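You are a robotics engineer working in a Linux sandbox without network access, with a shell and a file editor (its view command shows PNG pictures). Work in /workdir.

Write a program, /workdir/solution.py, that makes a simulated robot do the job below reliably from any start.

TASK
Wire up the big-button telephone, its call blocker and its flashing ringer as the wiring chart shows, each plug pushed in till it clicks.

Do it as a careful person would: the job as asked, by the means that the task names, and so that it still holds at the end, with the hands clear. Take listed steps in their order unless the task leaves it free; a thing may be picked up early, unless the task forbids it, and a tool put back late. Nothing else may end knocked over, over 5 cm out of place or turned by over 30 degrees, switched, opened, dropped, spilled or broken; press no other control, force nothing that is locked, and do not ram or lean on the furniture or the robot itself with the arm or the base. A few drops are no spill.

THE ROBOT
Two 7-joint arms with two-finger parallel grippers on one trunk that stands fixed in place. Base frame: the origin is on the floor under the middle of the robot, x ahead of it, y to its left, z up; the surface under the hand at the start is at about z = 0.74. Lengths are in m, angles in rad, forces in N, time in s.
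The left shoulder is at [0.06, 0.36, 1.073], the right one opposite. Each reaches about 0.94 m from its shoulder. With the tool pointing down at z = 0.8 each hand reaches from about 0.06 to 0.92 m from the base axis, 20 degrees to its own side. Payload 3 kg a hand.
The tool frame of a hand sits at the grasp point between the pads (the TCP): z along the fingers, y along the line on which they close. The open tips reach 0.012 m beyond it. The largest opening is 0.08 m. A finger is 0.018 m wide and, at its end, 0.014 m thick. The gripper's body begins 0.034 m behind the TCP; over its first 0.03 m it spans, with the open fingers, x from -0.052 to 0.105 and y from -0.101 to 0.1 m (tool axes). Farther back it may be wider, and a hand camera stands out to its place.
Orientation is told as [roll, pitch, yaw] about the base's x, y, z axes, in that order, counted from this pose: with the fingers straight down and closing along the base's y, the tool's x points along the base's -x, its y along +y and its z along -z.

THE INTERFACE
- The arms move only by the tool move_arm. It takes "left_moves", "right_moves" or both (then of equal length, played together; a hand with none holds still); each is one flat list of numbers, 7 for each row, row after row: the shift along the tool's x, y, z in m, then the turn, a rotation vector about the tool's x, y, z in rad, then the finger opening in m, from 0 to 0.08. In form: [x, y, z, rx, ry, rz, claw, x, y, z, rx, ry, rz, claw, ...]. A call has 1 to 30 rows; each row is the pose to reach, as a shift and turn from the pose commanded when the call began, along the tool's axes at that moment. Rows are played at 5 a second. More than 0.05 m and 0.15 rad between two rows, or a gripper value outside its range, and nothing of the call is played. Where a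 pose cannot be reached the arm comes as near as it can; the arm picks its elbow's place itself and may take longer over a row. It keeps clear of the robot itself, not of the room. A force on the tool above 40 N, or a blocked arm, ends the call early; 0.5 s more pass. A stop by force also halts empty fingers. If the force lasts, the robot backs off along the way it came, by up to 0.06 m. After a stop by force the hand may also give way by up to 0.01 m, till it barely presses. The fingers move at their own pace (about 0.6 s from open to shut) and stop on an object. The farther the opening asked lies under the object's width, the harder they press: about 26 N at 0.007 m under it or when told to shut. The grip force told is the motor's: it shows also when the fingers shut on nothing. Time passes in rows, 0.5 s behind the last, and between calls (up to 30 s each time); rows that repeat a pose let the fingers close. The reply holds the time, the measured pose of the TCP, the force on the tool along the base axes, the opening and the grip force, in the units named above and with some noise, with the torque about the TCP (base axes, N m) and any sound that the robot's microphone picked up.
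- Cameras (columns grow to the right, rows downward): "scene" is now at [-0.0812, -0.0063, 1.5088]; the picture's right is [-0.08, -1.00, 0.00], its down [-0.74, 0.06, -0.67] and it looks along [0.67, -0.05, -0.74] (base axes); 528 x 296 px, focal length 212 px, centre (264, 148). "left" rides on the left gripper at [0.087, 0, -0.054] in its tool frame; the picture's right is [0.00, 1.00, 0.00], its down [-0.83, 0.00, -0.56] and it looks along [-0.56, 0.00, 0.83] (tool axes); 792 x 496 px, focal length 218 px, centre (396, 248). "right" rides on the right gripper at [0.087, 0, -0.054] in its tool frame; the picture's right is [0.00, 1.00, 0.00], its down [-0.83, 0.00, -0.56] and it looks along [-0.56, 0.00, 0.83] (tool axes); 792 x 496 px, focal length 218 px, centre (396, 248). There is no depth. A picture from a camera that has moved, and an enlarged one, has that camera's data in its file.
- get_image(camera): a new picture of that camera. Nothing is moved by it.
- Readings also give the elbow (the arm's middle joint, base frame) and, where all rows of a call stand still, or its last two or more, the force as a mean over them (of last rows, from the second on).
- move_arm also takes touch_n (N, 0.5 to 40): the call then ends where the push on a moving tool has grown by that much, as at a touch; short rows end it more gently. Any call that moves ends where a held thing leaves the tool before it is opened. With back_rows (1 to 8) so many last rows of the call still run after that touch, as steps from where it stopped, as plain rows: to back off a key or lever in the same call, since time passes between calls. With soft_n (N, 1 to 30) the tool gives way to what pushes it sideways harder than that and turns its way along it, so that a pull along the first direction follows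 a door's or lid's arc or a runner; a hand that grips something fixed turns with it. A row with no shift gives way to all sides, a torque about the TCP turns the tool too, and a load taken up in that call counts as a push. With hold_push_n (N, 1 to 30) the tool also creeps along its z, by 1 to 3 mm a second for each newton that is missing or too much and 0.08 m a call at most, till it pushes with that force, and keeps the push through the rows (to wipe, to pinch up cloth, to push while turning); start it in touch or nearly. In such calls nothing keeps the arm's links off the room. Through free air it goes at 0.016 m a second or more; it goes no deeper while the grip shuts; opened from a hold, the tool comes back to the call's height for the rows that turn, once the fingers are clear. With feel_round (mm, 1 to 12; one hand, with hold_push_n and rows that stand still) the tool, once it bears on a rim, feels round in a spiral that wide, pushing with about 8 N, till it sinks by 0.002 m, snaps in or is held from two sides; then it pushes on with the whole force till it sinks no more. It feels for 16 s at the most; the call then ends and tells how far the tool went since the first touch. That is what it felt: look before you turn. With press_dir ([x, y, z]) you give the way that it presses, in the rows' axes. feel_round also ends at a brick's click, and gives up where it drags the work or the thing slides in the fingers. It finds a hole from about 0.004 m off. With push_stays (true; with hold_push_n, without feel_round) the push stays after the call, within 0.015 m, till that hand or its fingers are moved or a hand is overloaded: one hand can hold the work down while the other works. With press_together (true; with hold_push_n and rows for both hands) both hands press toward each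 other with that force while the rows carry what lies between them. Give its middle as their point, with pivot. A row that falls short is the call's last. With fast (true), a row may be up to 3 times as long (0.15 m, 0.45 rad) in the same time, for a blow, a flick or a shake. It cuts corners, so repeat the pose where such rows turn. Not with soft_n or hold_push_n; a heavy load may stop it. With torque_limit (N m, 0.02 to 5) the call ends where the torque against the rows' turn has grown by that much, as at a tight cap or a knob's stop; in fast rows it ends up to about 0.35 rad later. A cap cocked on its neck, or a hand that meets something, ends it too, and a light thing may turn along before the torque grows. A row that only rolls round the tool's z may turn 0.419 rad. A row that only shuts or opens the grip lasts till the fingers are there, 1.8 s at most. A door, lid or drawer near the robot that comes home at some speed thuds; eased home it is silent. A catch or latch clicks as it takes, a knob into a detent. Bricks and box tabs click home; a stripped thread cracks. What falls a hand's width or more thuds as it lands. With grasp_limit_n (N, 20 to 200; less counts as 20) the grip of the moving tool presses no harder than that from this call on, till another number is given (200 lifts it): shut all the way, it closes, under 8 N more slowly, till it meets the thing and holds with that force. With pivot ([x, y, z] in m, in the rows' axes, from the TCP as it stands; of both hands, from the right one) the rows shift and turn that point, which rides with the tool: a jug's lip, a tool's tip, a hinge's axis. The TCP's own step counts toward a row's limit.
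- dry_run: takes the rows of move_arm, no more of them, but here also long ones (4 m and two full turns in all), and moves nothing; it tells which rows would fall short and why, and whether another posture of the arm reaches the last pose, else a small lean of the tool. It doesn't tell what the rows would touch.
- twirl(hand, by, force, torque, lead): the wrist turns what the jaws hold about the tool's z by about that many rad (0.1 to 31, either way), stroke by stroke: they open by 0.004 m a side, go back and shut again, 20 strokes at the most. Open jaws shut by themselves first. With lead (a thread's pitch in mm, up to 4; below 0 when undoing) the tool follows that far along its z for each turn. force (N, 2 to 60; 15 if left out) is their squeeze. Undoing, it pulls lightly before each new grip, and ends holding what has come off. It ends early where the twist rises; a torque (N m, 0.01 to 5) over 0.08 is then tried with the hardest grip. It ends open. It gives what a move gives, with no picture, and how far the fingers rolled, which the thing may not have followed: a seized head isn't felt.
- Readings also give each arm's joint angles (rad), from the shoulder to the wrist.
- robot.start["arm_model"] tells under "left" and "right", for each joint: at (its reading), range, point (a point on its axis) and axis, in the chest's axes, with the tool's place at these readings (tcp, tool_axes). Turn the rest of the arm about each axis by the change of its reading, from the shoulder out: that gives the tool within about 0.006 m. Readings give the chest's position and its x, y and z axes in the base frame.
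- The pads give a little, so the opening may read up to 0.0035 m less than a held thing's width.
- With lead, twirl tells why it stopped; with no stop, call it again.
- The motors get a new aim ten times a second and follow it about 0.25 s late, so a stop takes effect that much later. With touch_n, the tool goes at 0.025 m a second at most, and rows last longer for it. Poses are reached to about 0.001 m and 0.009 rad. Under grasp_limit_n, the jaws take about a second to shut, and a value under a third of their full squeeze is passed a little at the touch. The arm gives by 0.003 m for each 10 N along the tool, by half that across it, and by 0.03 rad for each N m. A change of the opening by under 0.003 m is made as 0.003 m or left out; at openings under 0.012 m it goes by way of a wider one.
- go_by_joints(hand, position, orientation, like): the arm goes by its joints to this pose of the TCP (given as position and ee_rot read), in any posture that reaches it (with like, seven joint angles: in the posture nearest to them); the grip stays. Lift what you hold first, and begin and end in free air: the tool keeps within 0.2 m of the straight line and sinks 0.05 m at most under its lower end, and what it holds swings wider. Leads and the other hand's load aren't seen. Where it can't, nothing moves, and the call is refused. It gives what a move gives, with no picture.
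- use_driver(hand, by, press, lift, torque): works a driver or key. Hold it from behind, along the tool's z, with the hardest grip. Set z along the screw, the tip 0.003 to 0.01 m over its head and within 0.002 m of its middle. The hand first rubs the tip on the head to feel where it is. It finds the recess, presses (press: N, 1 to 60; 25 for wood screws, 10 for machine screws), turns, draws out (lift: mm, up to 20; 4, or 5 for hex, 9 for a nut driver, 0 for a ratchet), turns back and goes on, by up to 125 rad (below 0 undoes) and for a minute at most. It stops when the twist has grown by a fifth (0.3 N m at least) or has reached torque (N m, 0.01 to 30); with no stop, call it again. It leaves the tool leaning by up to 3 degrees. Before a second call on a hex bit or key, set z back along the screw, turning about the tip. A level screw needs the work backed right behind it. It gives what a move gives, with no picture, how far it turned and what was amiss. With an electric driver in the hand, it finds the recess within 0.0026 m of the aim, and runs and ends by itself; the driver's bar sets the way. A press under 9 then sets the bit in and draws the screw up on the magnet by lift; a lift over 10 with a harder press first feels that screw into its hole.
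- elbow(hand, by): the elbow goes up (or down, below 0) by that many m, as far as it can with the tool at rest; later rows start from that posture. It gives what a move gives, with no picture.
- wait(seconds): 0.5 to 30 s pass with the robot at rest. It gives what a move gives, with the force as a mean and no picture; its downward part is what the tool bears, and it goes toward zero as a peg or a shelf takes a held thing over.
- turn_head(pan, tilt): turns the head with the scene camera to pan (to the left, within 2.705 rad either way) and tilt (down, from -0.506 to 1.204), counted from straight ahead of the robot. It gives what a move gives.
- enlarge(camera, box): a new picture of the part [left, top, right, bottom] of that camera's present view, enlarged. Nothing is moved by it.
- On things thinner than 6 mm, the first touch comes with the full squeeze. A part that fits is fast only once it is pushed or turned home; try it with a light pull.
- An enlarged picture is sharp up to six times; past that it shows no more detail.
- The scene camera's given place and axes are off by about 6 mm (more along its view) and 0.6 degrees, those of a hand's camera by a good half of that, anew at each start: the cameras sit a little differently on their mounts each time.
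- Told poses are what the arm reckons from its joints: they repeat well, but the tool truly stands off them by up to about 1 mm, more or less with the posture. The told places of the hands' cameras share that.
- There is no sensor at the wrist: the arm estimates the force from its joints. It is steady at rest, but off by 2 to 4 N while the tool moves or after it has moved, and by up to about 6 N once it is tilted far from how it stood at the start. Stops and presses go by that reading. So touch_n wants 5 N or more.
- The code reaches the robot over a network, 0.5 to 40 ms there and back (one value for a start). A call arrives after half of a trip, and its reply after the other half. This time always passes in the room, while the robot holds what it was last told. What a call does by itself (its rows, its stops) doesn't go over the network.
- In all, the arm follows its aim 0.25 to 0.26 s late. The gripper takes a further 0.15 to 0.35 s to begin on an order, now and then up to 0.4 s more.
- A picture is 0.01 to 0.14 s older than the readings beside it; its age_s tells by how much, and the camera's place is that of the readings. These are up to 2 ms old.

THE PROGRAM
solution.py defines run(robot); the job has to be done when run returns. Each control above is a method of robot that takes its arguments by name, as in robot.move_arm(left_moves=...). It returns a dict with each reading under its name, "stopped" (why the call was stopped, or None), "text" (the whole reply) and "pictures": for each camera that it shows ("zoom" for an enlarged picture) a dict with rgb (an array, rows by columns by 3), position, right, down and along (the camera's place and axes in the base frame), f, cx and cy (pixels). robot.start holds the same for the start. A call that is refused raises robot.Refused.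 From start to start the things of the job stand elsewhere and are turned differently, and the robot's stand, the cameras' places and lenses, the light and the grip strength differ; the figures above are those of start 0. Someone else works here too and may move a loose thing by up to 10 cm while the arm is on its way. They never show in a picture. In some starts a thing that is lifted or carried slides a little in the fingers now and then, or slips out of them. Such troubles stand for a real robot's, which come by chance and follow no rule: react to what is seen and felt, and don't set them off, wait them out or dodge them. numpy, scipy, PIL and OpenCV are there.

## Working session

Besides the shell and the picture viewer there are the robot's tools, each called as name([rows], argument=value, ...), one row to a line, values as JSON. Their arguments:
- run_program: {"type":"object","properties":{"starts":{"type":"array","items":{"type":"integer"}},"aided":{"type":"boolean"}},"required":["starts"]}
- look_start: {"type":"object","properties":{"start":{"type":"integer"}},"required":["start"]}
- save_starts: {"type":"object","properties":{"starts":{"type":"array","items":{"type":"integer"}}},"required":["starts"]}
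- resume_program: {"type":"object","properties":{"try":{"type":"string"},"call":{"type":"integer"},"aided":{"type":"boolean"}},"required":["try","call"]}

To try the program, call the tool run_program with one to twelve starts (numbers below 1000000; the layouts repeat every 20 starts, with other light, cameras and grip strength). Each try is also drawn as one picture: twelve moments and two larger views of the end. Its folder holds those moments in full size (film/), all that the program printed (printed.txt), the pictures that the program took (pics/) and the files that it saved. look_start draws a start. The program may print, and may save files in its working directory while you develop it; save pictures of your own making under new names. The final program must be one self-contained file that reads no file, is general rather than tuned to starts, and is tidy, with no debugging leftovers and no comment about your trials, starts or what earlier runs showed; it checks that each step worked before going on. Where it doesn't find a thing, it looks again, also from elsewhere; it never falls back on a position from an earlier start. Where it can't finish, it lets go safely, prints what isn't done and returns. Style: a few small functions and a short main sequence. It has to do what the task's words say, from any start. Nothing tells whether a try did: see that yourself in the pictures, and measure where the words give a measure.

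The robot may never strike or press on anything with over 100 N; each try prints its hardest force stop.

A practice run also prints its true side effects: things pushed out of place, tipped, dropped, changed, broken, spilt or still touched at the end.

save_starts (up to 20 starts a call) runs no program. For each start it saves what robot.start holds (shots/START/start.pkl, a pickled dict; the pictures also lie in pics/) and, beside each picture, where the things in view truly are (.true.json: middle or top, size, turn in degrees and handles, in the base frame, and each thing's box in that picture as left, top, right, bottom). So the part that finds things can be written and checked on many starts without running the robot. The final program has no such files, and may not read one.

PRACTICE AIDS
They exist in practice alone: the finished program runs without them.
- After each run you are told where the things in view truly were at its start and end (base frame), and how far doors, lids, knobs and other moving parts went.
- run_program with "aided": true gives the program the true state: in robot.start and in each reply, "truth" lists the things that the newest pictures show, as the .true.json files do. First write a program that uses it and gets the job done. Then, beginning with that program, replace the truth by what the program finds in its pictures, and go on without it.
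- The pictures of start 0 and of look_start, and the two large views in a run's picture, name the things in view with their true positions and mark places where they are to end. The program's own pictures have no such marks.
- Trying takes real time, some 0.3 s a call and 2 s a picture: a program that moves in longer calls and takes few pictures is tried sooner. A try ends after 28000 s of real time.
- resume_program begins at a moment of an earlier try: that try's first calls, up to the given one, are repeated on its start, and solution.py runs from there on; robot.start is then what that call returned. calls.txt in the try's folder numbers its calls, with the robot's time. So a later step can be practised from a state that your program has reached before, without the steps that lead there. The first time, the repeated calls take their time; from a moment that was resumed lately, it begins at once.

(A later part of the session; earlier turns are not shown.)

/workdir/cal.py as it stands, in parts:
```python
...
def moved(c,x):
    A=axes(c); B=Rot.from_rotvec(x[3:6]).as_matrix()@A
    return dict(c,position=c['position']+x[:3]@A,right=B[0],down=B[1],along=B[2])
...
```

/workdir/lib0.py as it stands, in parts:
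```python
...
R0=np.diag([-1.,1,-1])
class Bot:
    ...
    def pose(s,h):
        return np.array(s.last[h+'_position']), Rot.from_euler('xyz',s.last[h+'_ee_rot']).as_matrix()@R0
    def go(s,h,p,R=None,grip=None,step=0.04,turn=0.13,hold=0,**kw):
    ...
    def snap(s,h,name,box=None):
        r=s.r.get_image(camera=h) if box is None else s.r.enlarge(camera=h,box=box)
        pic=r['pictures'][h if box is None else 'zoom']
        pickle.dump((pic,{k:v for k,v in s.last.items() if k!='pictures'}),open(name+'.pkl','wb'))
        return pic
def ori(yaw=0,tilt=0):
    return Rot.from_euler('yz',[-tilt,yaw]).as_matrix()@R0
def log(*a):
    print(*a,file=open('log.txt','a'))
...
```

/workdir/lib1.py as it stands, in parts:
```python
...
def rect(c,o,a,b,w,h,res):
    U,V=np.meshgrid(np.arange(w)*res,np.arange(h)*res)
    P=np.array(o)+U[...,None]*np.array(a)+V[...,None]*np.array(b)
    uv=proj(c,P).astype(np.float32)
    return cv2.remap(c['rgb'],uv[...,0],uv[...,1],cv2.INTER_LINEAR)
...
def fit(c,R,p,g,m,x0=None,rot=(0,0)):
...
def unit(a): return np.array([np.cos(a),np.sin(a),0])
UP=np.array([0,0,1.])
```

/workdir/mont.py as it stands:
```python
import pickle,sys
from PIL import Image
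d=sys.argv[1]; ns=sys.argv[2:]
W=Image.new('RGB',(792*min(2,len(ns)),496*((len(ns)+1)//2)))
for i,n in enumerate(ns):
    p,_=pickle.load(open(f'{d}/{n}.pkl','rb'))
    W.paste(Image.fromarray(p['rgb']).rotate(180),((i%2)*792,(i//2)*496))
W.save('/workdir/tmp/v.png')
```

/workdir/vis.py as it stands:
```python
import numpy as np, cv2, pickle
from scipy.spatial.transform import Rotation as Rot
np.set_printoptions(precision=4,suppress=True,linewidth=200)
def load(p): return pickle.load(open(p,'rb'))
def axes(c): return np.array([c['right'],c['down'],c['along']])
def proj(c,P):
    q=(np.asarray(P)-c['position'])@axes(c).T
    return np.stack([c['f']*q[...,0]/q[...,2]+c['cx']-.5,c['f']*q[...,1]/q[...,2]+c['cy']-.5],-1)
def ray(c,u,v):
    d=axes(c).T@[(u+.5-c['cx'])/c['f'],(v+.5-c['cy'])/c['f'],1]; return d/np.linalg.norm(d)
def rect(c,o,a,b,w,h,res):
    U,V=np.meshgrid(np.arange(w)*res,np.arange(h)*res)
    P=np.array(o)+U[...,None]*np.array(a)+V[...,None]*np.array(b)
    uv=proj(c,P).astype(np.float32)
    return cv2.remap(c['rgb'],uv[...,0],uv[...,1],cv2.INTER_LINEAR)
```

```bash
cd /workdir; grep -v -E "^(right_|chest|head|left_elbow|left_joint)" runs/008_start0/log.txt; python3 mont.py runs/008_start0 a2 c e e2 f f2
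```

```text
cal [-0.0013 -0.0004 -0.0067  0.      0.      0.0031]
cal [ 0.0025 -0.006  -0.0064  0.      0.     -0.0058]
go right [ 0.45 -0.3   0.95] -> [0.45, -0.3005, 0.9499] [-0.002, -0.003, 0.0] F [1.1, 0.0, -0.9] gap 0.0799 None t 2.2 []
go left [0.4676 0.219  0.826 ] -> [0.4676, 0.2194, 0.8263] [-0.004, -0.299, 1.468] F [0.9, -1.3, 1.2] gap 0.0304 None t 5.4 []
go left [0.4676 0.219  0.781 ] -> [0.4673, 0.2188, 0.7808] [0.005, -0.298, 1.464] F [1.3, -0.4, 0.2] gap 0.0304 None t 6.7 []
go left [0.4676 0.219  0.76  ] -> [0.4676, 0.2187, 0.7596] [-0.004, -0.306, 1.468] F [1.9, -1.6, 0.4] gap 0.0224 None t 8.2 []
go left [0.4676 0.219  0.746 ] -> [0.4676, 0.219, 0.7541] [-0.004, -0.306, 1.466] F [0.8, -1.1, 2.2] gap 0.0224 stopped in row 1 (left hand): the force on the tool changed by as much as was asked; the commanded pose now lies on the row's line, as far along as the tool got t 9.3 []
t: 9.3
left_position: [0.4676, 0.219, 0.7541]
left_ee_rot: [-0.004, -0.306, 1.466]
left_contact_force: [0.8, -1.1, 2.2]
left_moment: [0.21, -0.01, 0.05]
left_finger_gap: 0.0224
left_gripper_force: 0.2
left joints allow a turn about the tool's z of: [6.283, -0.873]
stopped in row 1 (left hand): the force on the tool changed by as much as was asked; the commanded pose now lies on the row's line, as far along as the tool got
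t: 10.3
left_position: [0.4677, 0.2188, 0.7541]
left_ee_rot: [-0.004, -0.306, 1.466]
left_contact_force: [0.9, -1.8, 1.7]
left_mean force: [0.82, -1.75, 1.77]
left_moment: [0.18, 0.01, 0.06]
left_finger_gap: 0.0224
left_gripper_force: 0.1
go left [0.4676 0.219  0.7551] -> [0.4676, 0.2189, 0.7553] [0.005, -0.297, 1.464] F [2.0, -1.7, 0.5] gap 0.0224 None t 11.4 []
go left [0.4676 0.2189 0.7553] -> [0.4675, 0.219, 0.7552] [-0.004, -0.297, 1.466] F [2.1, -1.5, 0.2] gap 0.0141 None t 12.8 []
t: 12.8
left_position: [0.4675, 0.219, 0.7552]
left_ee_rot: [-0.004, -0.297, 1.466]
left_contact_force: [2.1, -1.5, 0.2]
left_mean force: [2.18, -1.41, 0.33]
left_moment: [0.1, 0.11, 0.09]
left_finger_gap: 0.0141
left_gripper_force: 25.9
left joints allow a turn about the tool's z of: [6.283, -0.873]
go left [0.4676 0.219  0.806 ] -> [0.4675, 0.219, 0.8056] [0.003, -0.3, 1.464] F [0.9, -1.5, -0.1] gap 0.0141 None t 14.2 []
go left [0.5718 0.1236 0.8   ] -> [0.5729, 0.1237, 0.7999] [-0.002, -0.302, -0.035] F [0.3, -2.1, 0.8] gap 0.0143 None t 17.9 []
go left [0.5918 0.1229 0.778 ] -> [0.5911, 0.1234, 0.7786] [0.002, -0.3, -0.033] F [1.4, -1.6, 2.7] gap 0.0143 None t 19.0 []
go right [ 0.5  -0.06  0.83] -> [0.5001, -0.0589, 0.83] [-0.004, -0.4, 1.103] F [0.0, -1.1, 0.3] gap 0.0799 None t 21.4 []
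```

View /workdir/tmp/v.png

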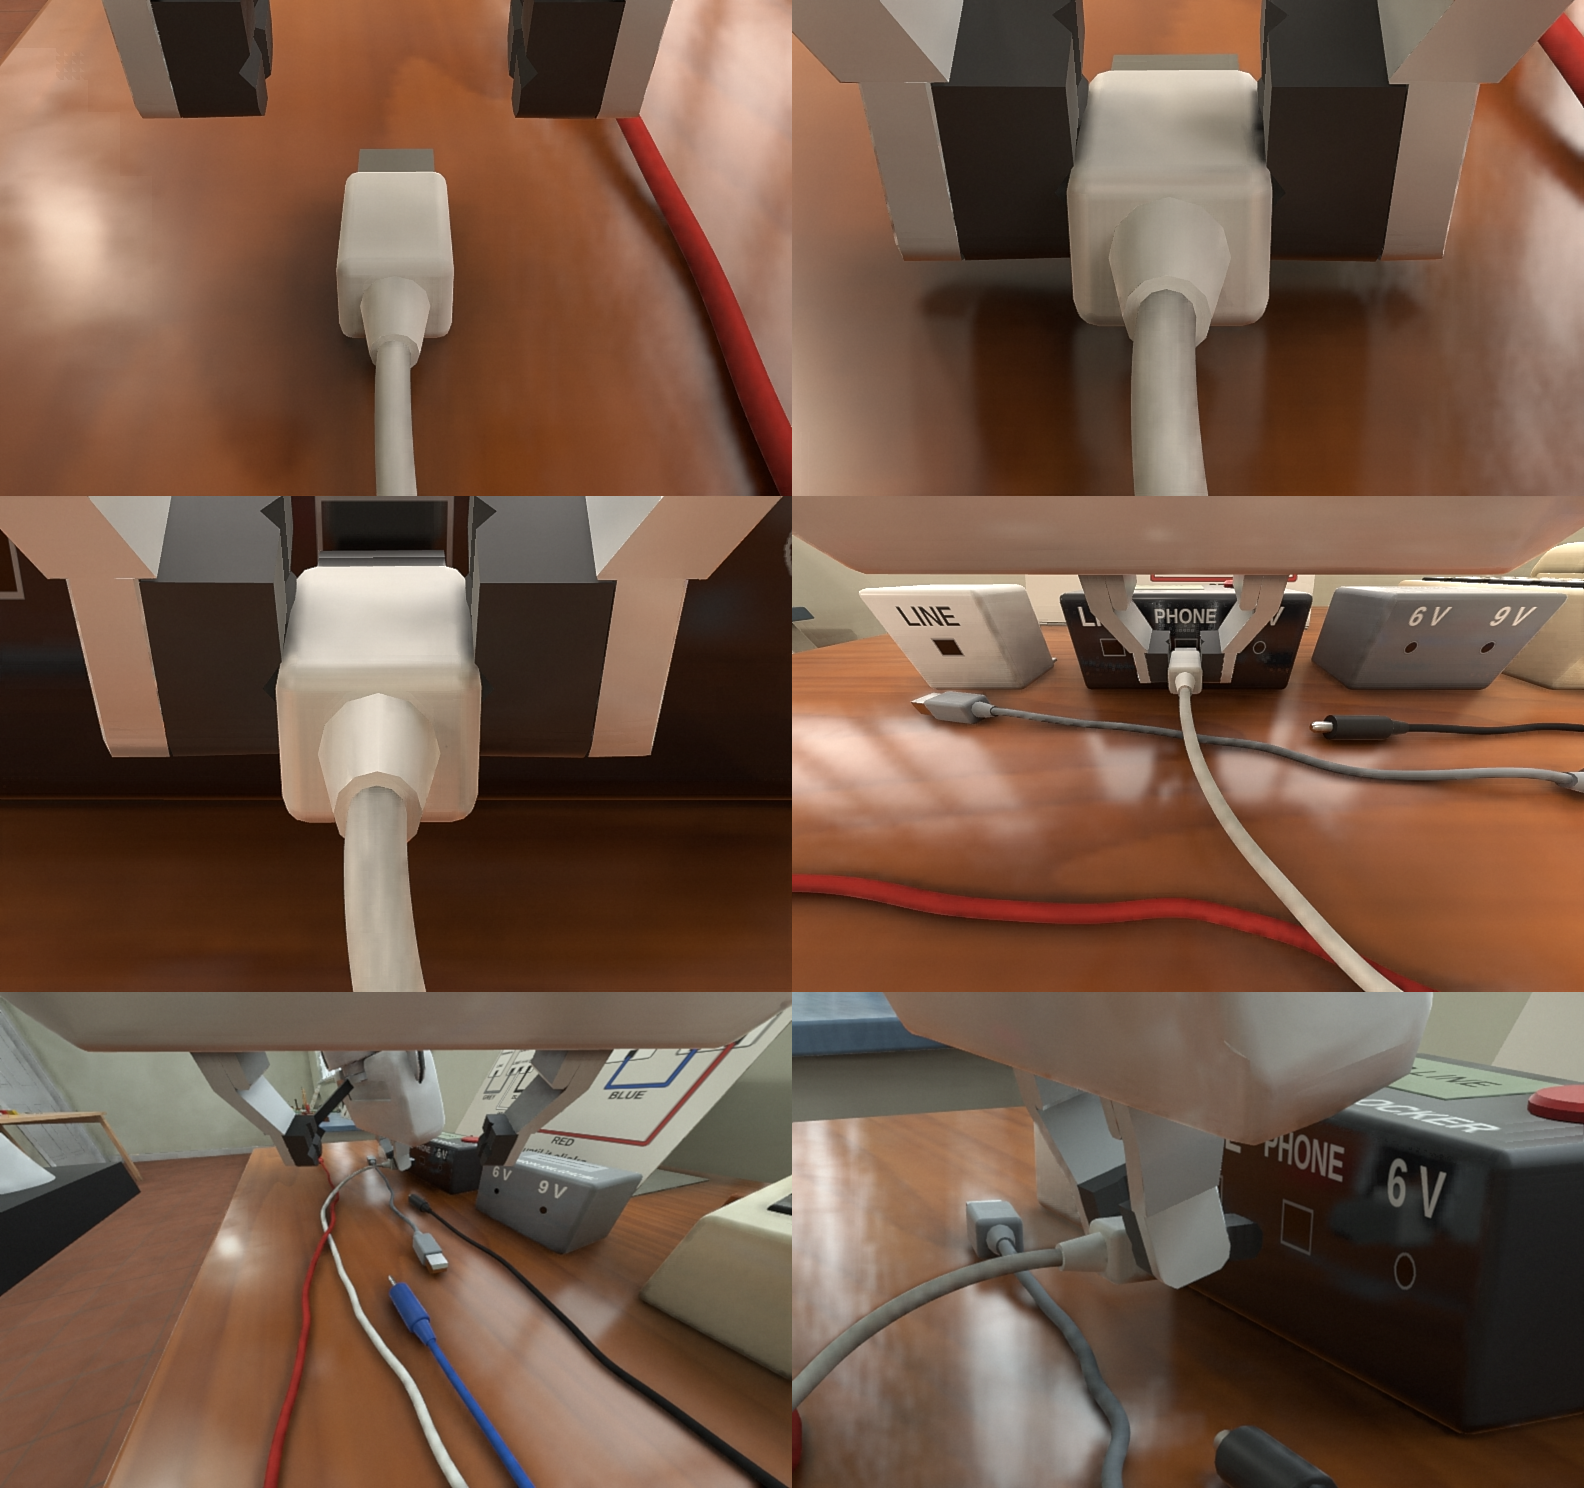

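```bash
cd /workdir; cat lib0.py lib1.py > solution.py; cat >> solution.py <<'EOF'
def run(robot):
    b=Bot(robot); h='left'; th=0.3
    log(robot.start['text'])
    b.last=robot.wait(seconds=0.5); b.grip[h]=0
    S=np.array([0.6318,0.1215,0.770]); a=-0.035; R=ori(a,th)
    b.go(h,S-0.034*unit(a)+0.009*UP,R,hold=2)
    d=R.T@unit(a)
    for i in range(16):
        r=robot.move_arm(left_moves=[*(d*0.002),0,0,0,0.0]*3); b.last=r
        log(i,r['left_position'],r['left_contact_force'],r['left_finger_gap'],r['stopped'],[ (k,v) for k,v in r.items() if 'sound' in k or 'heard' in k or 'micro' in k], r['text'].split('\n')[-1])
        if i in (3,7,11): b.snap('right','f%d'%i,[340,300,472,383])
        if r['left_contact_force'][0]<-30 or r['stopped']: break
    b.snap('right','f',[340,300,472,383]); b.snap(h,'e',[330,270,462,353])
    log(r['text']); log(list(r))
EOF
```

```text
(no output)
```

resume_program(try="008_start0", call=23, aided=true)

```text
start 0: the program ran to its end; ended at 42 s after 23 calls; force stops 0; side effects: tl white lead a is still touched; picture: runs/009_start0/film.png
truly, at the start (base frame, m): grey telephone lead middle [0.569, 0.105, 0.743]; grey lead plug middle [0.603, 0.254, 0.746], turned -13.0 degrees; grey lead plug middle [0.533, -0.043, 0.746], turned 167.0 degrees; white telephone lead middle [0.474, -0.033, 0.743]; white lead plug middle [0.468, 0.223, 0.746], turned -6.0 degrees; white lead plug middle [0.467, -0.289, 0.746], turned 180.0 degrees; blue telephone lead middle [0.486, -0.252, 0.743]; blue lead plug middle [0.493, -0.083, 0.746], turned -2.0 degrees; blue lead plug middle [0.48, -0.42, 0.746], turned 178.0 degrees; black telephone lead middle [0.569, -0.119, 0.743]; black lead plug middle [0.576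, 0.038, 0.746], turned -3.0 degrees; black lead plug middle [0.562, -0.275, 0.746], turned 177.0 degrees; red telephone lead middle [0.462, 0.01, 0.744]; red lead plug middle [0.517, 0.309, 0.746], turned -2.0 degrees; red lead plug middle [0.404, -0.29, 0.746], turned 169.0 degrees; big-button telephone handset middle [0.714, -0.301, 0.815], turned -92.0 degrees
truly, at the end (base frame, m): grey telephone lead middle [0.569, 0.105, 0.743]; grey lead plug middle [0.603, 0.254, 0.746], turned -13.0 degrees; grey lead plug middle [0.533, -0.043, 0.746], turned 167.0 degrees; white telephone lead middle [0.491, -0.053, 0.748]; white lead plug middle [0.621, 0.122, 0.77], turned -92.0 degrees; white lead plug middle [0.467, -0.303, 0.746], turned 174.0 degrees; blue telephone lead middle [0.486, -0.252, 0.743]; blue lead plug middle [0.493, -0.083, 0.746], turned -2.0 degrees; blue lead plug middle [0.48, -0.42, 0.746], turned 178.0 degrees; black telephone lead middle [0.569, -0.119, 0.743]; black lead plug middle [0.576, 0.038, 0.746], turned -3.0 degrees; black lead plug middle [0.562, -0.275, 0.746], turned 177.0 degrees; red telephone lead middle [0.47, 0.008, 0.743]; red lead plug middle [0.515, 0.309, 0.746], turned -2.0 degrees; red lead plug middle [0.402, -0.289, 0.746], turned 169.0 degrees; big-button telephone middle [0.716, -0.241, 0.773], turned -92.0 degrees
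```

```bash
cd /workdir; d=$(ls -d runs/009*); grep -v -E "^(right_|chest|head|left_elbow|left_joint)" $d/log.txt; python3 mont.py $d f3 f7 f e
```

```text
5.98 times; it has an f, cx and cy of its own
go left [0.5978 0.1227 0.779 ] -> [0.598, 0.1227, 0.7792] [0.002, -0.298, -0.033] F [1.0, -1.1, 2.0] gap 0.0141 None t 23.7 []
0 [0.5998, 0.1224, 0.7791] [1.3, -1.0, 1.6] 0.0141 None [] head pan, tilt: [-0.077, 0.834]
1 [0.6019, 0.1223, 0.7792] [1.3, -1.0, 1.7] 0.0141 None [] head pan, tilt: [-0.077, 0.834]
2 [0.6038, 0.1223, 0.779] [1.4, -0.8, 1.8] 0.0141 None [] head pan, tilt: [-0.077, 0.834]
3 [0.6055, 0.1222, 0.7789] [1.3, -0.3, 2.0] 0.0141 None [] head pan, tilt: [-0.077, 0.834]
4 [0.6066, 0.1222, 0.7788] [-1.6, 0.6, 2.6] 0.0141 None [] head pan, tilt: [-0.077, 0.834]
5 [0.608, 0.1223, 0.7788] [-3.9, 0.2, 3.0] 0.0141 None [] head pan, tilt: [-0.077, 0.834]
6 [0.6103, 0.1224, 0.7788] [-3.7, 0.8, 2.8] 0.0141 None [] head pan, tilt: [-0.077, 0.834]
7 [0.611, 0.1224, 0.7792] [-7.2, 1.4, 3.5] 0.0141 None [] head pan, tilt: [-0.077, 0.834]
8 [0.6121, 0.1222, 0.7793] [-11.0, 2.0, 4.5] 0.0141 None [] head pan, tilt: [-0.077, 0.834]
9 [0.6121, 0.1222, 0.7793] [-14.1, 2.5, 5.5] 0.0141 None [] head pan, tilt: [-0.077, 0.834]
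10 [0.6154, 0.122, 0.7791] [-11.6, 1.9, 4.6] 0.0141 None [] head pan, tilt: [-0.077, 0.834]
11 [0.6172, 0.1221, 0.7792] [-13.4, 2.4, 5.3] 0.0141 None [('heard', 'snap')] heard: snap
12 [0.6172, 0.1221, 0.7792] [-19.9, 3.6, 6.9] 0.0141 None [] head pan, tilt: [-0.077, 0.834]
13 [0.6173, 0.1221, 0.7791] [-25.7, 4.5, 8.3] 0.0141 None [] head pan, tilt: [-0.077, 0.834]
14 [0.6175, 0.1221, 0.779] [-28.5, 4.8, 8.8] 0.0141 None [] head pan, tilt: [-0.077, 0.834]
15 [0.6185, 0.1219, 0.7786] [-31.1, 5.1, 9.3] 0.0143 None [] head pan, tilt: [-0.077, 0.834]
t: 41.8
left_position: [0.6185, 0.1219, 0.7786]
left_ee_rot: [0.007, -0.281, -0.035]
left_contact_force: [-31.1, 5.1, 9.3]
left_mean force: [-31.25, 5.15, 9.26]
left_moment: [0.06, 0.06, 0.03]
left_finger_gap: 0.0143
left_gripper_force: 26.0
left joints allow a turn about the tool's z of: [4.887, -2.269]
['stopped', 'text', 't', 'left_position', 'left_ee_rot', 'left_contact_force', 'left_mean force', 'left_moment', 'left_finger_gap', 'left_gripper_force', 'left_joint angles', 'left_elbow', 'right_position', 'right_ee_rot', 'right_contact_force', 'right_mean force', 'right_moment', 'right_finger_gap', 'right_gripper_force', 'right_joint angles', 'right_elbow', "left joints allow a turn about the tool's z of", 'chest position', 'chest axes', 'head pan, tilt', 'truth', 'pictures']
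```

View /workdir/tmp/v.png

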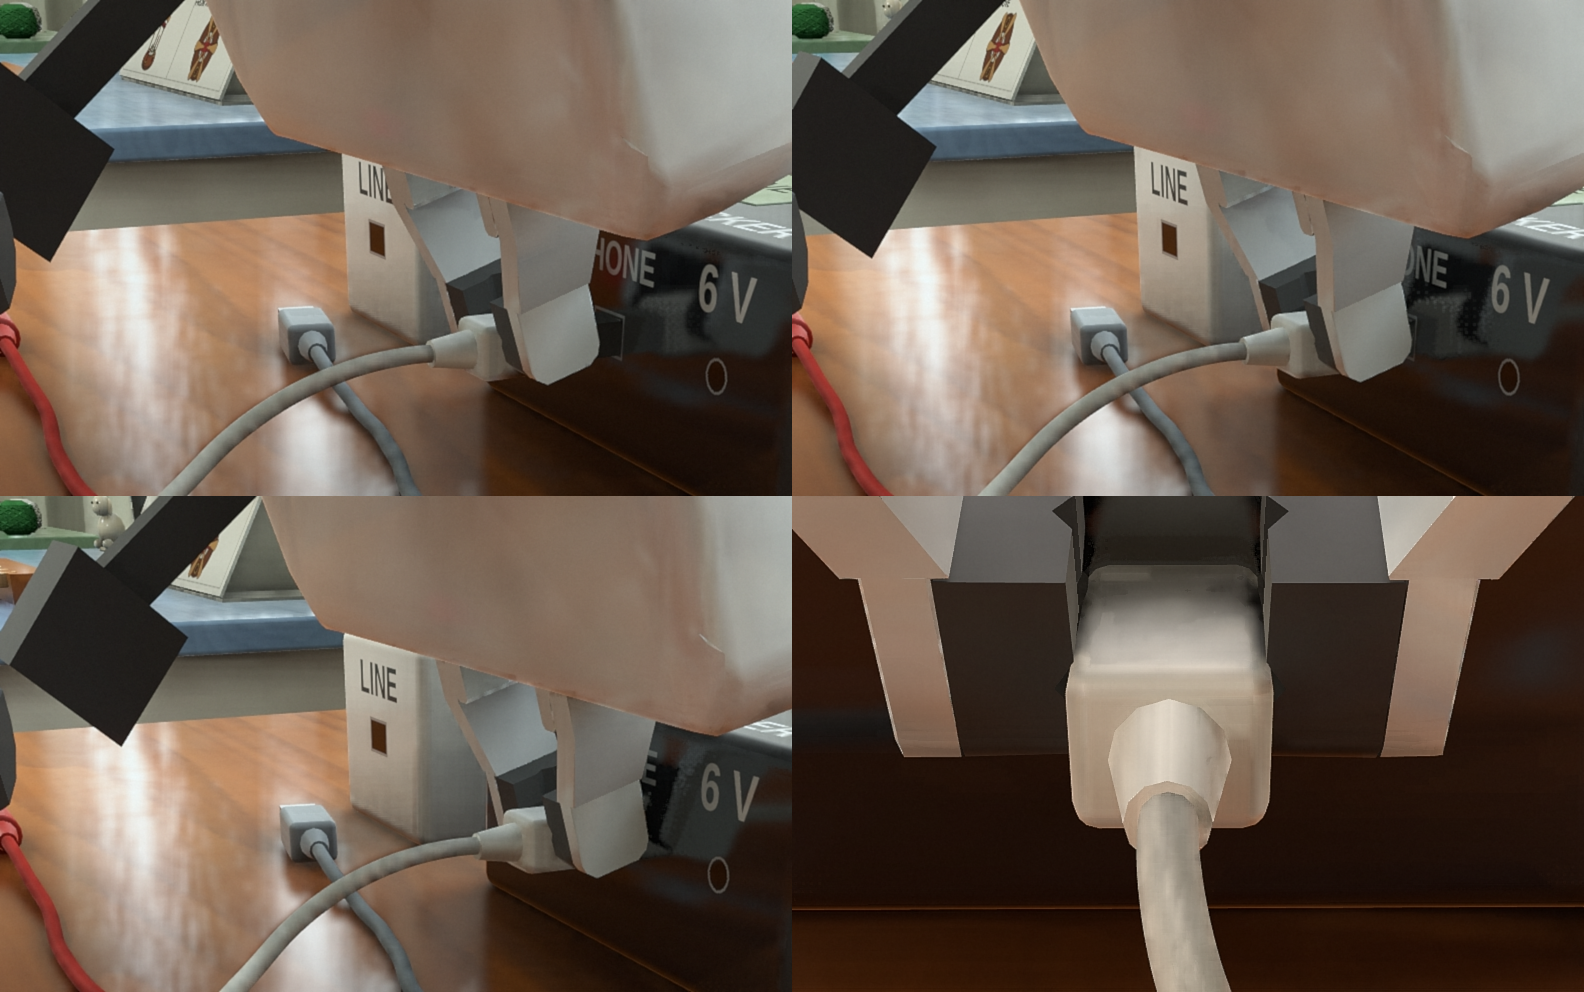

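```bash
cd /workdir; cat lib0.py lib1.py > solution.py; cat >> solution.py <<'EOF'
def run(robot):
    b=Bot(robot); h='left'; th=0.3
    b.last=robot.wait(seconds=0.5); b.grip[h]=0
    S=np.array([0.6318,0.1215,0.770]); a=-0.035; n=unit(a); s=unit(a+np.pi/2)
    for dy,dz,dp,dyaw,dr in [(0,0,0,0,0),(1,0,0,0,0),(1.5,0,0,0,0),(2,0,0,0,0),(3,0,0,0,0),(-1,0,0,0,0),(-2,0,0,0,0),(-3,0,0,0,0),(0,1,0,0,0),(0,2,0,0,0),(0,3,0,0,0),(0,-1,0,0,0),(0,-2,0,0,0),(0,-3,0,0,0),(0,0,.1,0,0),(0,0,-.1,0,0),(0,0,-.2,0,0),(0,0,0,.1,0),(0,0,0,.2,0),(0,0,0,0,.1),(0,0,0,0,.2)]:
        Q=Rot.from_rotvec(s*dp+UP*dyaw+n*dr).as_matrix(); R=Q@ori(a,th)
        tip=S-0.003*n+dy*1e-3*s+dz*1e-3*UP; T=tip+Q@(-0.029*n+0.009*UP)
        b.go(h,T,R,hold=1); b.go(h,T,R,hold=1); p0=b.pose(h)[0]
        r=b.go(h,T+0.012*n,R,step=0.002,hold=2); p1=b.pose(h)[0]
        print((dy,dz,dp,dyaw,dr),'start err',np.round((p0-T)*1000,1),'moved',np.round((p1-p0)*1000,1),r['left_contact_force'],r.get('heard'))
        b.go(h,T-0.004*n,R,step=0.004)
EOF
```

```text
(no output)
```

resume_program(try="008_start0", call=23)

```text
start 0: the program ran to its end; ended at 135 s after 85 calls; force stops 0; side effects: tl white lead a is still touched; picture: runs/010_start0/film.png
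truly, at the start (base frame, m): grey telephone lead middle [0.569, 0.105, 0.743]; grey lead plug middle [0.603, 0.254, 0.746], turned -13.0 degrees; grey lead plug middle [0.533, -0.043, 0.746], turned 167.0 degrees; white telephone lead middle [0.474, -0.033, 0.743]; white lead plug middle [0.468, 0.223, 0.746], turned -6.0 degrees; white lead plug middle [0.467, -0.289, 0.746], turned 180.0 degrees; blue telephone lead middle [0.486, -0.252, 0.743]; blue lead plug middle [0.493, -0.083, 0.746], turned -2.0 degrees; blue lead plug middle [0.48, -0.42, 0.746], turned 178.0 degrees; black telephone lead middle [0.569, -0.119, 0.743]; black lead plug middle [0.576, 0.038, 0.746], turned -3.0 degrees; black lead plug middle [0.562, -0.275, 0.746], turned 177.0 degrees; red telephone lead middle [0.462, 0.01, 0.744]; red lead plug middle [0.517, 0.309, 0.746], turned -2.0 degrees; red lead plug middle [0.404, -0.29, 0.746], turned 169.0 degrees; big-button telephone handset middle [0.714, -0.301, 0.815], turned -92.0 degrees
truly, at the end (base frame, m): grey telephone lead middle [0.569, 0.105, 0.743]; grey lead plug middle [0.603, 0.254, 0.746], turned -13.0 degrees; grey lead plug middle [0.533, -0.043, 0.746], turned 167.0 degrees; white telephone lead middle [0.484, -0.052, 0.747]; white lead plug middle [0.604, 0.123, 0.77], turned -92.0 degrees; white lead plug middle [0.467, -0.303, 0.746], turned 174.0 degrees; blue telephone lead middle [0.486, -0.252, 0.743]; blue lead plug middle [0.493, -0.083, 0.746], turned -2.0 degrees; black telephone lead middle [0.569, -0.119, 0.743]; black lead plug middle [0.576, 0.038, 0.746], turned -3.0 degrees; red telephone lead middle [0.467, 0.008, 0.744]; big-button telephone middle [0.716, -0.241, 0.773], turned -92.0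 degrees; big-button telephone handset middle [0.714, -0.301, 0.815], turned -92.0 degrees; wiring chart middle [0.948, 0.141, 0.873], turned -96.0 degrees
(0, 0, 0, 0, 0) start err [ 0.1 -0.1  0.3] moved [10.2  0.1 -0.5] [-4.8, -0.4, 3.3] None
(1, 0, 0, 0, 0) start err [ 0.2 -0.4  0.6] moved [10.1 -0.2 -0.8] [-3.7, -1.7, 1.6] None
(1.5, 0, 0, 0, 0) start err [-0.1  0.3  0.4] moved [10.7 -1.4 -0.5] [-4.3, 0.3, 1.1] None
(2, 0, 0, 0, 0) start err [-0.3 -0.5  0.8] moved [ 4.6  0.5 -1.2] [-22.2, 1.6, 6.0] None
(3, 0, 0, 0, 0) start err [ 0.2 -0.2  0.2] moved [ 4.2 -0.1 -0.3] [-18.7, -1.8, 3.5] None
(-1, 0, 0, 0, 0) start err [0.4 0.4 0.4] moved [10.3  0.2 -0.6] [-5.3, 2.1, 2.6] None
(-2, 0, 0, 0, 0) start err [-0.3 -0.2  0.1] moved [ 4.7 -0.4  0.1] [-23.5, 0.2, 6.8] None
(-3, 0, 0, 0, 0) start err [-0.5 -0.2  0.5] moved [ 4.9  0.2 -0.2] [-24.4, 1.6, 6.4] None
(0, 1, 0, 0, 0) start err [ 0.2 -0.1 -0.2] moved [10.6 -0.3 -0.7] [-4.7, -0.9, -0.6] None
(0, 2, 0, 0, 0) start err [ 0.2 -0.7 -0.2] moved [10.2  0.8 -0.9] [-4.2, 0.1, -2.5] None
(0, 3, 0, 0, 0) start err [0.5 0.4 0.1] moved [10.  -0.4 -1.6] [-5.2, -0.3, -0.1] None
(0, -1, 0, 0, 0) start err [-0.3  0.3  0.2] moved [ 5.4 -0.5  0.4] [-19.7, 1.4, 8.5] None
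(0, -2, 0, 0, 0) start err [-0.2 -0.3  0.2] moved [ 4.9 -0.1 -0.4] [-19.7, 1.2, 6.7] None
(0, -3, 0, 0, 0) start err [ 0.3 -0.   0.3] moved [ 4.3 -0.3 -1.4] [-18.5, 0.7, 3.7] None
(0, 0, 0.1, 0, 0) start err [ 0.2 -0.2 -0.2] moved [6.5 0.  0.5] [-13.8, 0.8, 6.2] None
(0, 0, -0.1, 0, 0) start err [ 0.1  0.6 -0.5] moved [ 8.  -0.5  0.5] [-10.3, 0.0, 2.6] None
(0, 0, -0.2, 0, 0) start err [-0.  -0.7  0. ] moved [6.6 0.8 0.3] [-14.4, 0.3, 4.3] None
(0, 0, 0, 0.1, 0) start err [-0.8 -0.6 -1.1] moved [11.7  1.2  0.8] [-4.3, 0.1, -0.1] None
(0, 0, 0, 0.2, 0) start err [-0.1 -1.   0.4] moved [ 9.4  2.1 -0.6] [-8.6, 1.1, 4.2] None
(0, 0, 0, 0, 0.1) start err [-0.3 -0.5 -0.6] moved [7.5 0.6 0.6] [-15.0, 0.4, 3.6] None
(0, 0, 0, 0, 0.2) start err [ 0.1 -0.2 -0. ] moved [ 6.5  0.5 -0.1] [-13.8, 0.4, 3.7] None
```

```bash
cd /workdir
python3 -c "
from cal import *
PADM=(0.0086,0.0094,0.0080,-0.0063)
cal={}
ims=[]
for s in [0,2,3,4,8,9,10,11,12,13,17,19]:
    for h in ['left','right']:
        c,d=load(f'runs/006_start{s}/{h[0]}pad0.pkl'); R=Rot.from_euler('xyz',d[h+'_ee_rot']).as_matrix()@R0; p=np.array(d[h+'_position'])
        cal[s,h]=np.insert(fit(c,R,p,0.08,PADM)[0],3,[0,0])
pickle.dump(cal,open('tmp/cal.pkl','wb'))
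for s in [0,3,8,11,13,17]:
    ims.append(np.hstack([load(f'runs/006_start{s}/{h}o2.pkl')[0]['rgb'][::-1,::-1][120:440] for h in 'lr']))
cv2.imwrite('tmp/v.png',np.vstack(ims[:4])[...,::-1])
"
```

```text
(no output)
```

View /workdir/tmp/v.png

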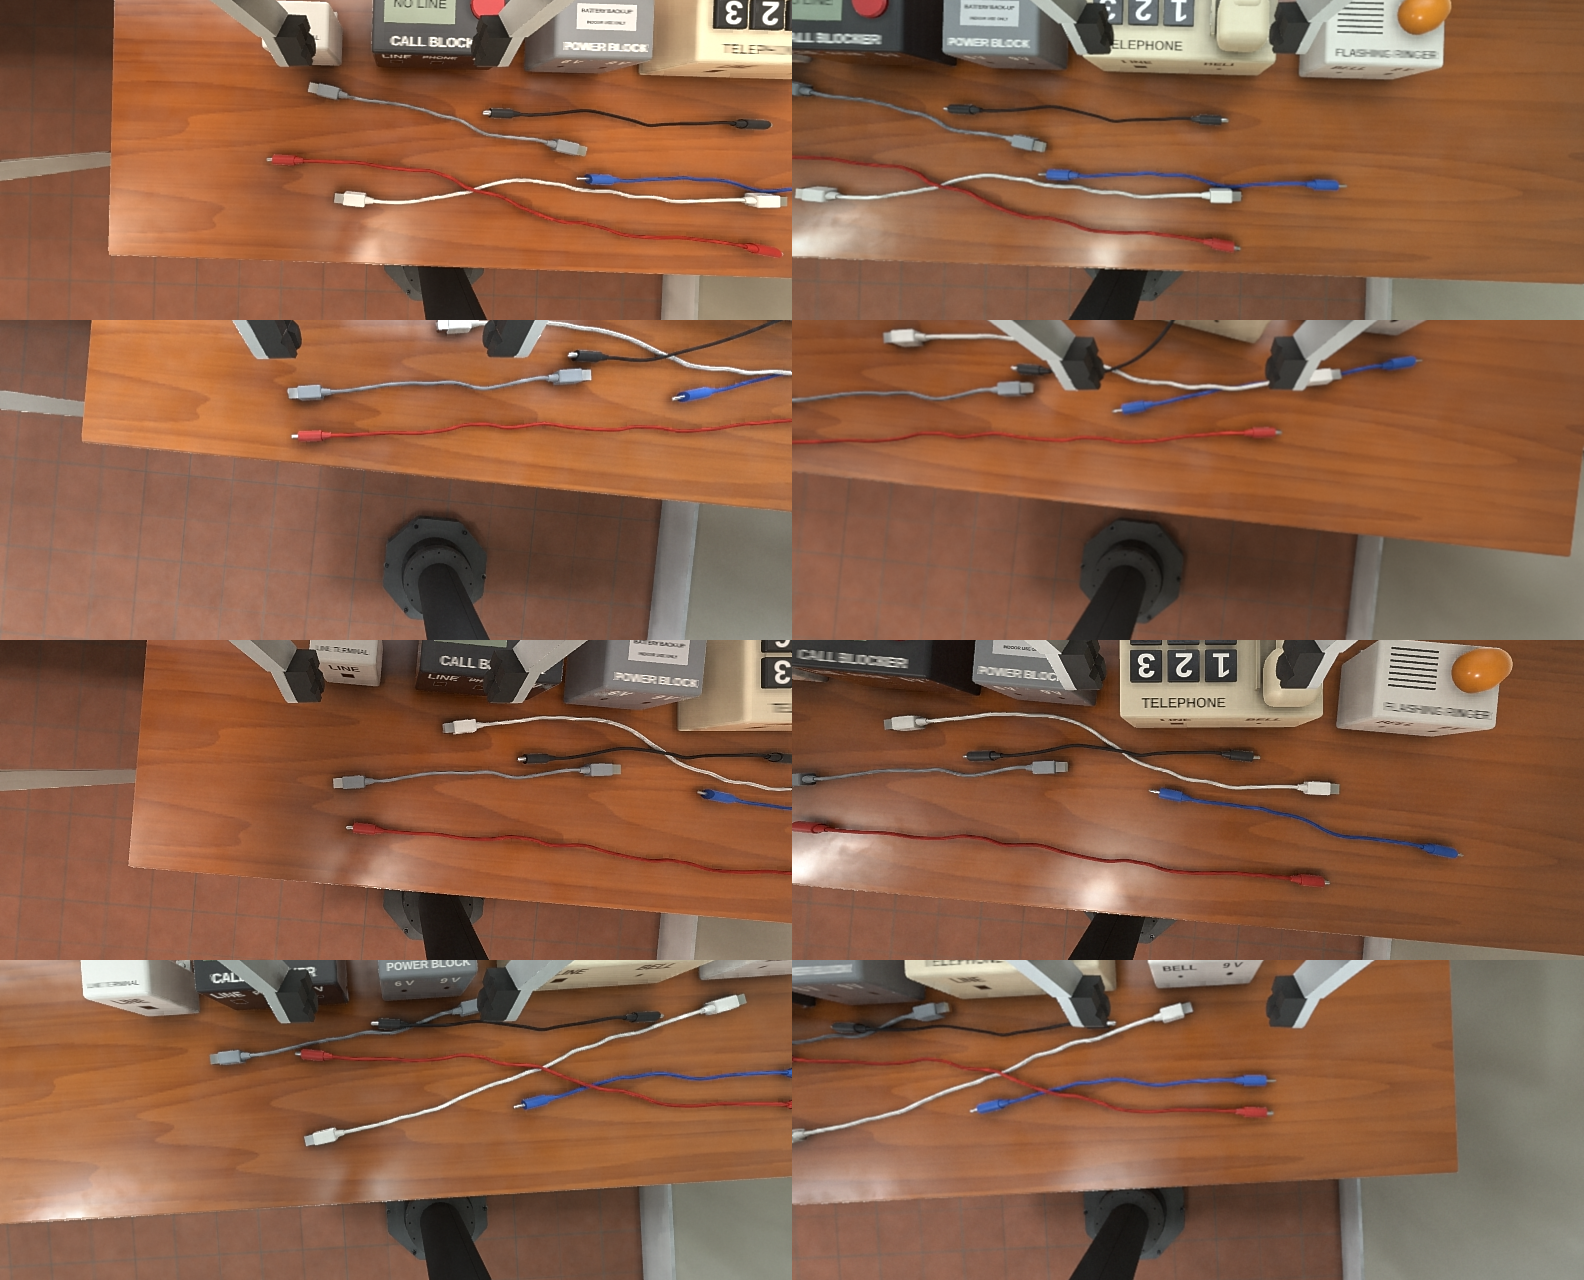

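```bash
cd /workdir; python3 -c "
from cal import *
cal=load('tmp/cal.pkl')
O=np.array([0.6372,0.2723,0.8]); a=np.array([-0.015,-0.4648,0]); a/=np.linalg.norm(a); n=np.array([-a[1],a[0],0])
rows=[]
for h,nm in [('left','lo'),('right','ro')]:
    c=moved(load(f'runs/006_start0/{nm}.pkl')[0],cal[0,h])
    r=rect(c,O-0.06*a+0.24*n,a,-n,1760,560,0.0005).copy()
    for s in range(-50,830,50):
        cv2.line(r,((s+60)*2,540),((s+60)*2,560),(0,255,0)); cv2.putText(r,str(s),((s+60)*2,535),0,0.45,(0,255,0))
    for d in range(0,240,20):
        cv2.line(r,(0,(240-d)*2),(20,(240-d)*2),(0,255,0)); cv2.putText(r,str(d),(22,(240-d)*2),0,0.45,(0,255,0))
    rows.append(r)
cv2.imwrite('tmp/v.png',np.vstack(rows)[...,::-1])
"
```

```text
(no output)
```

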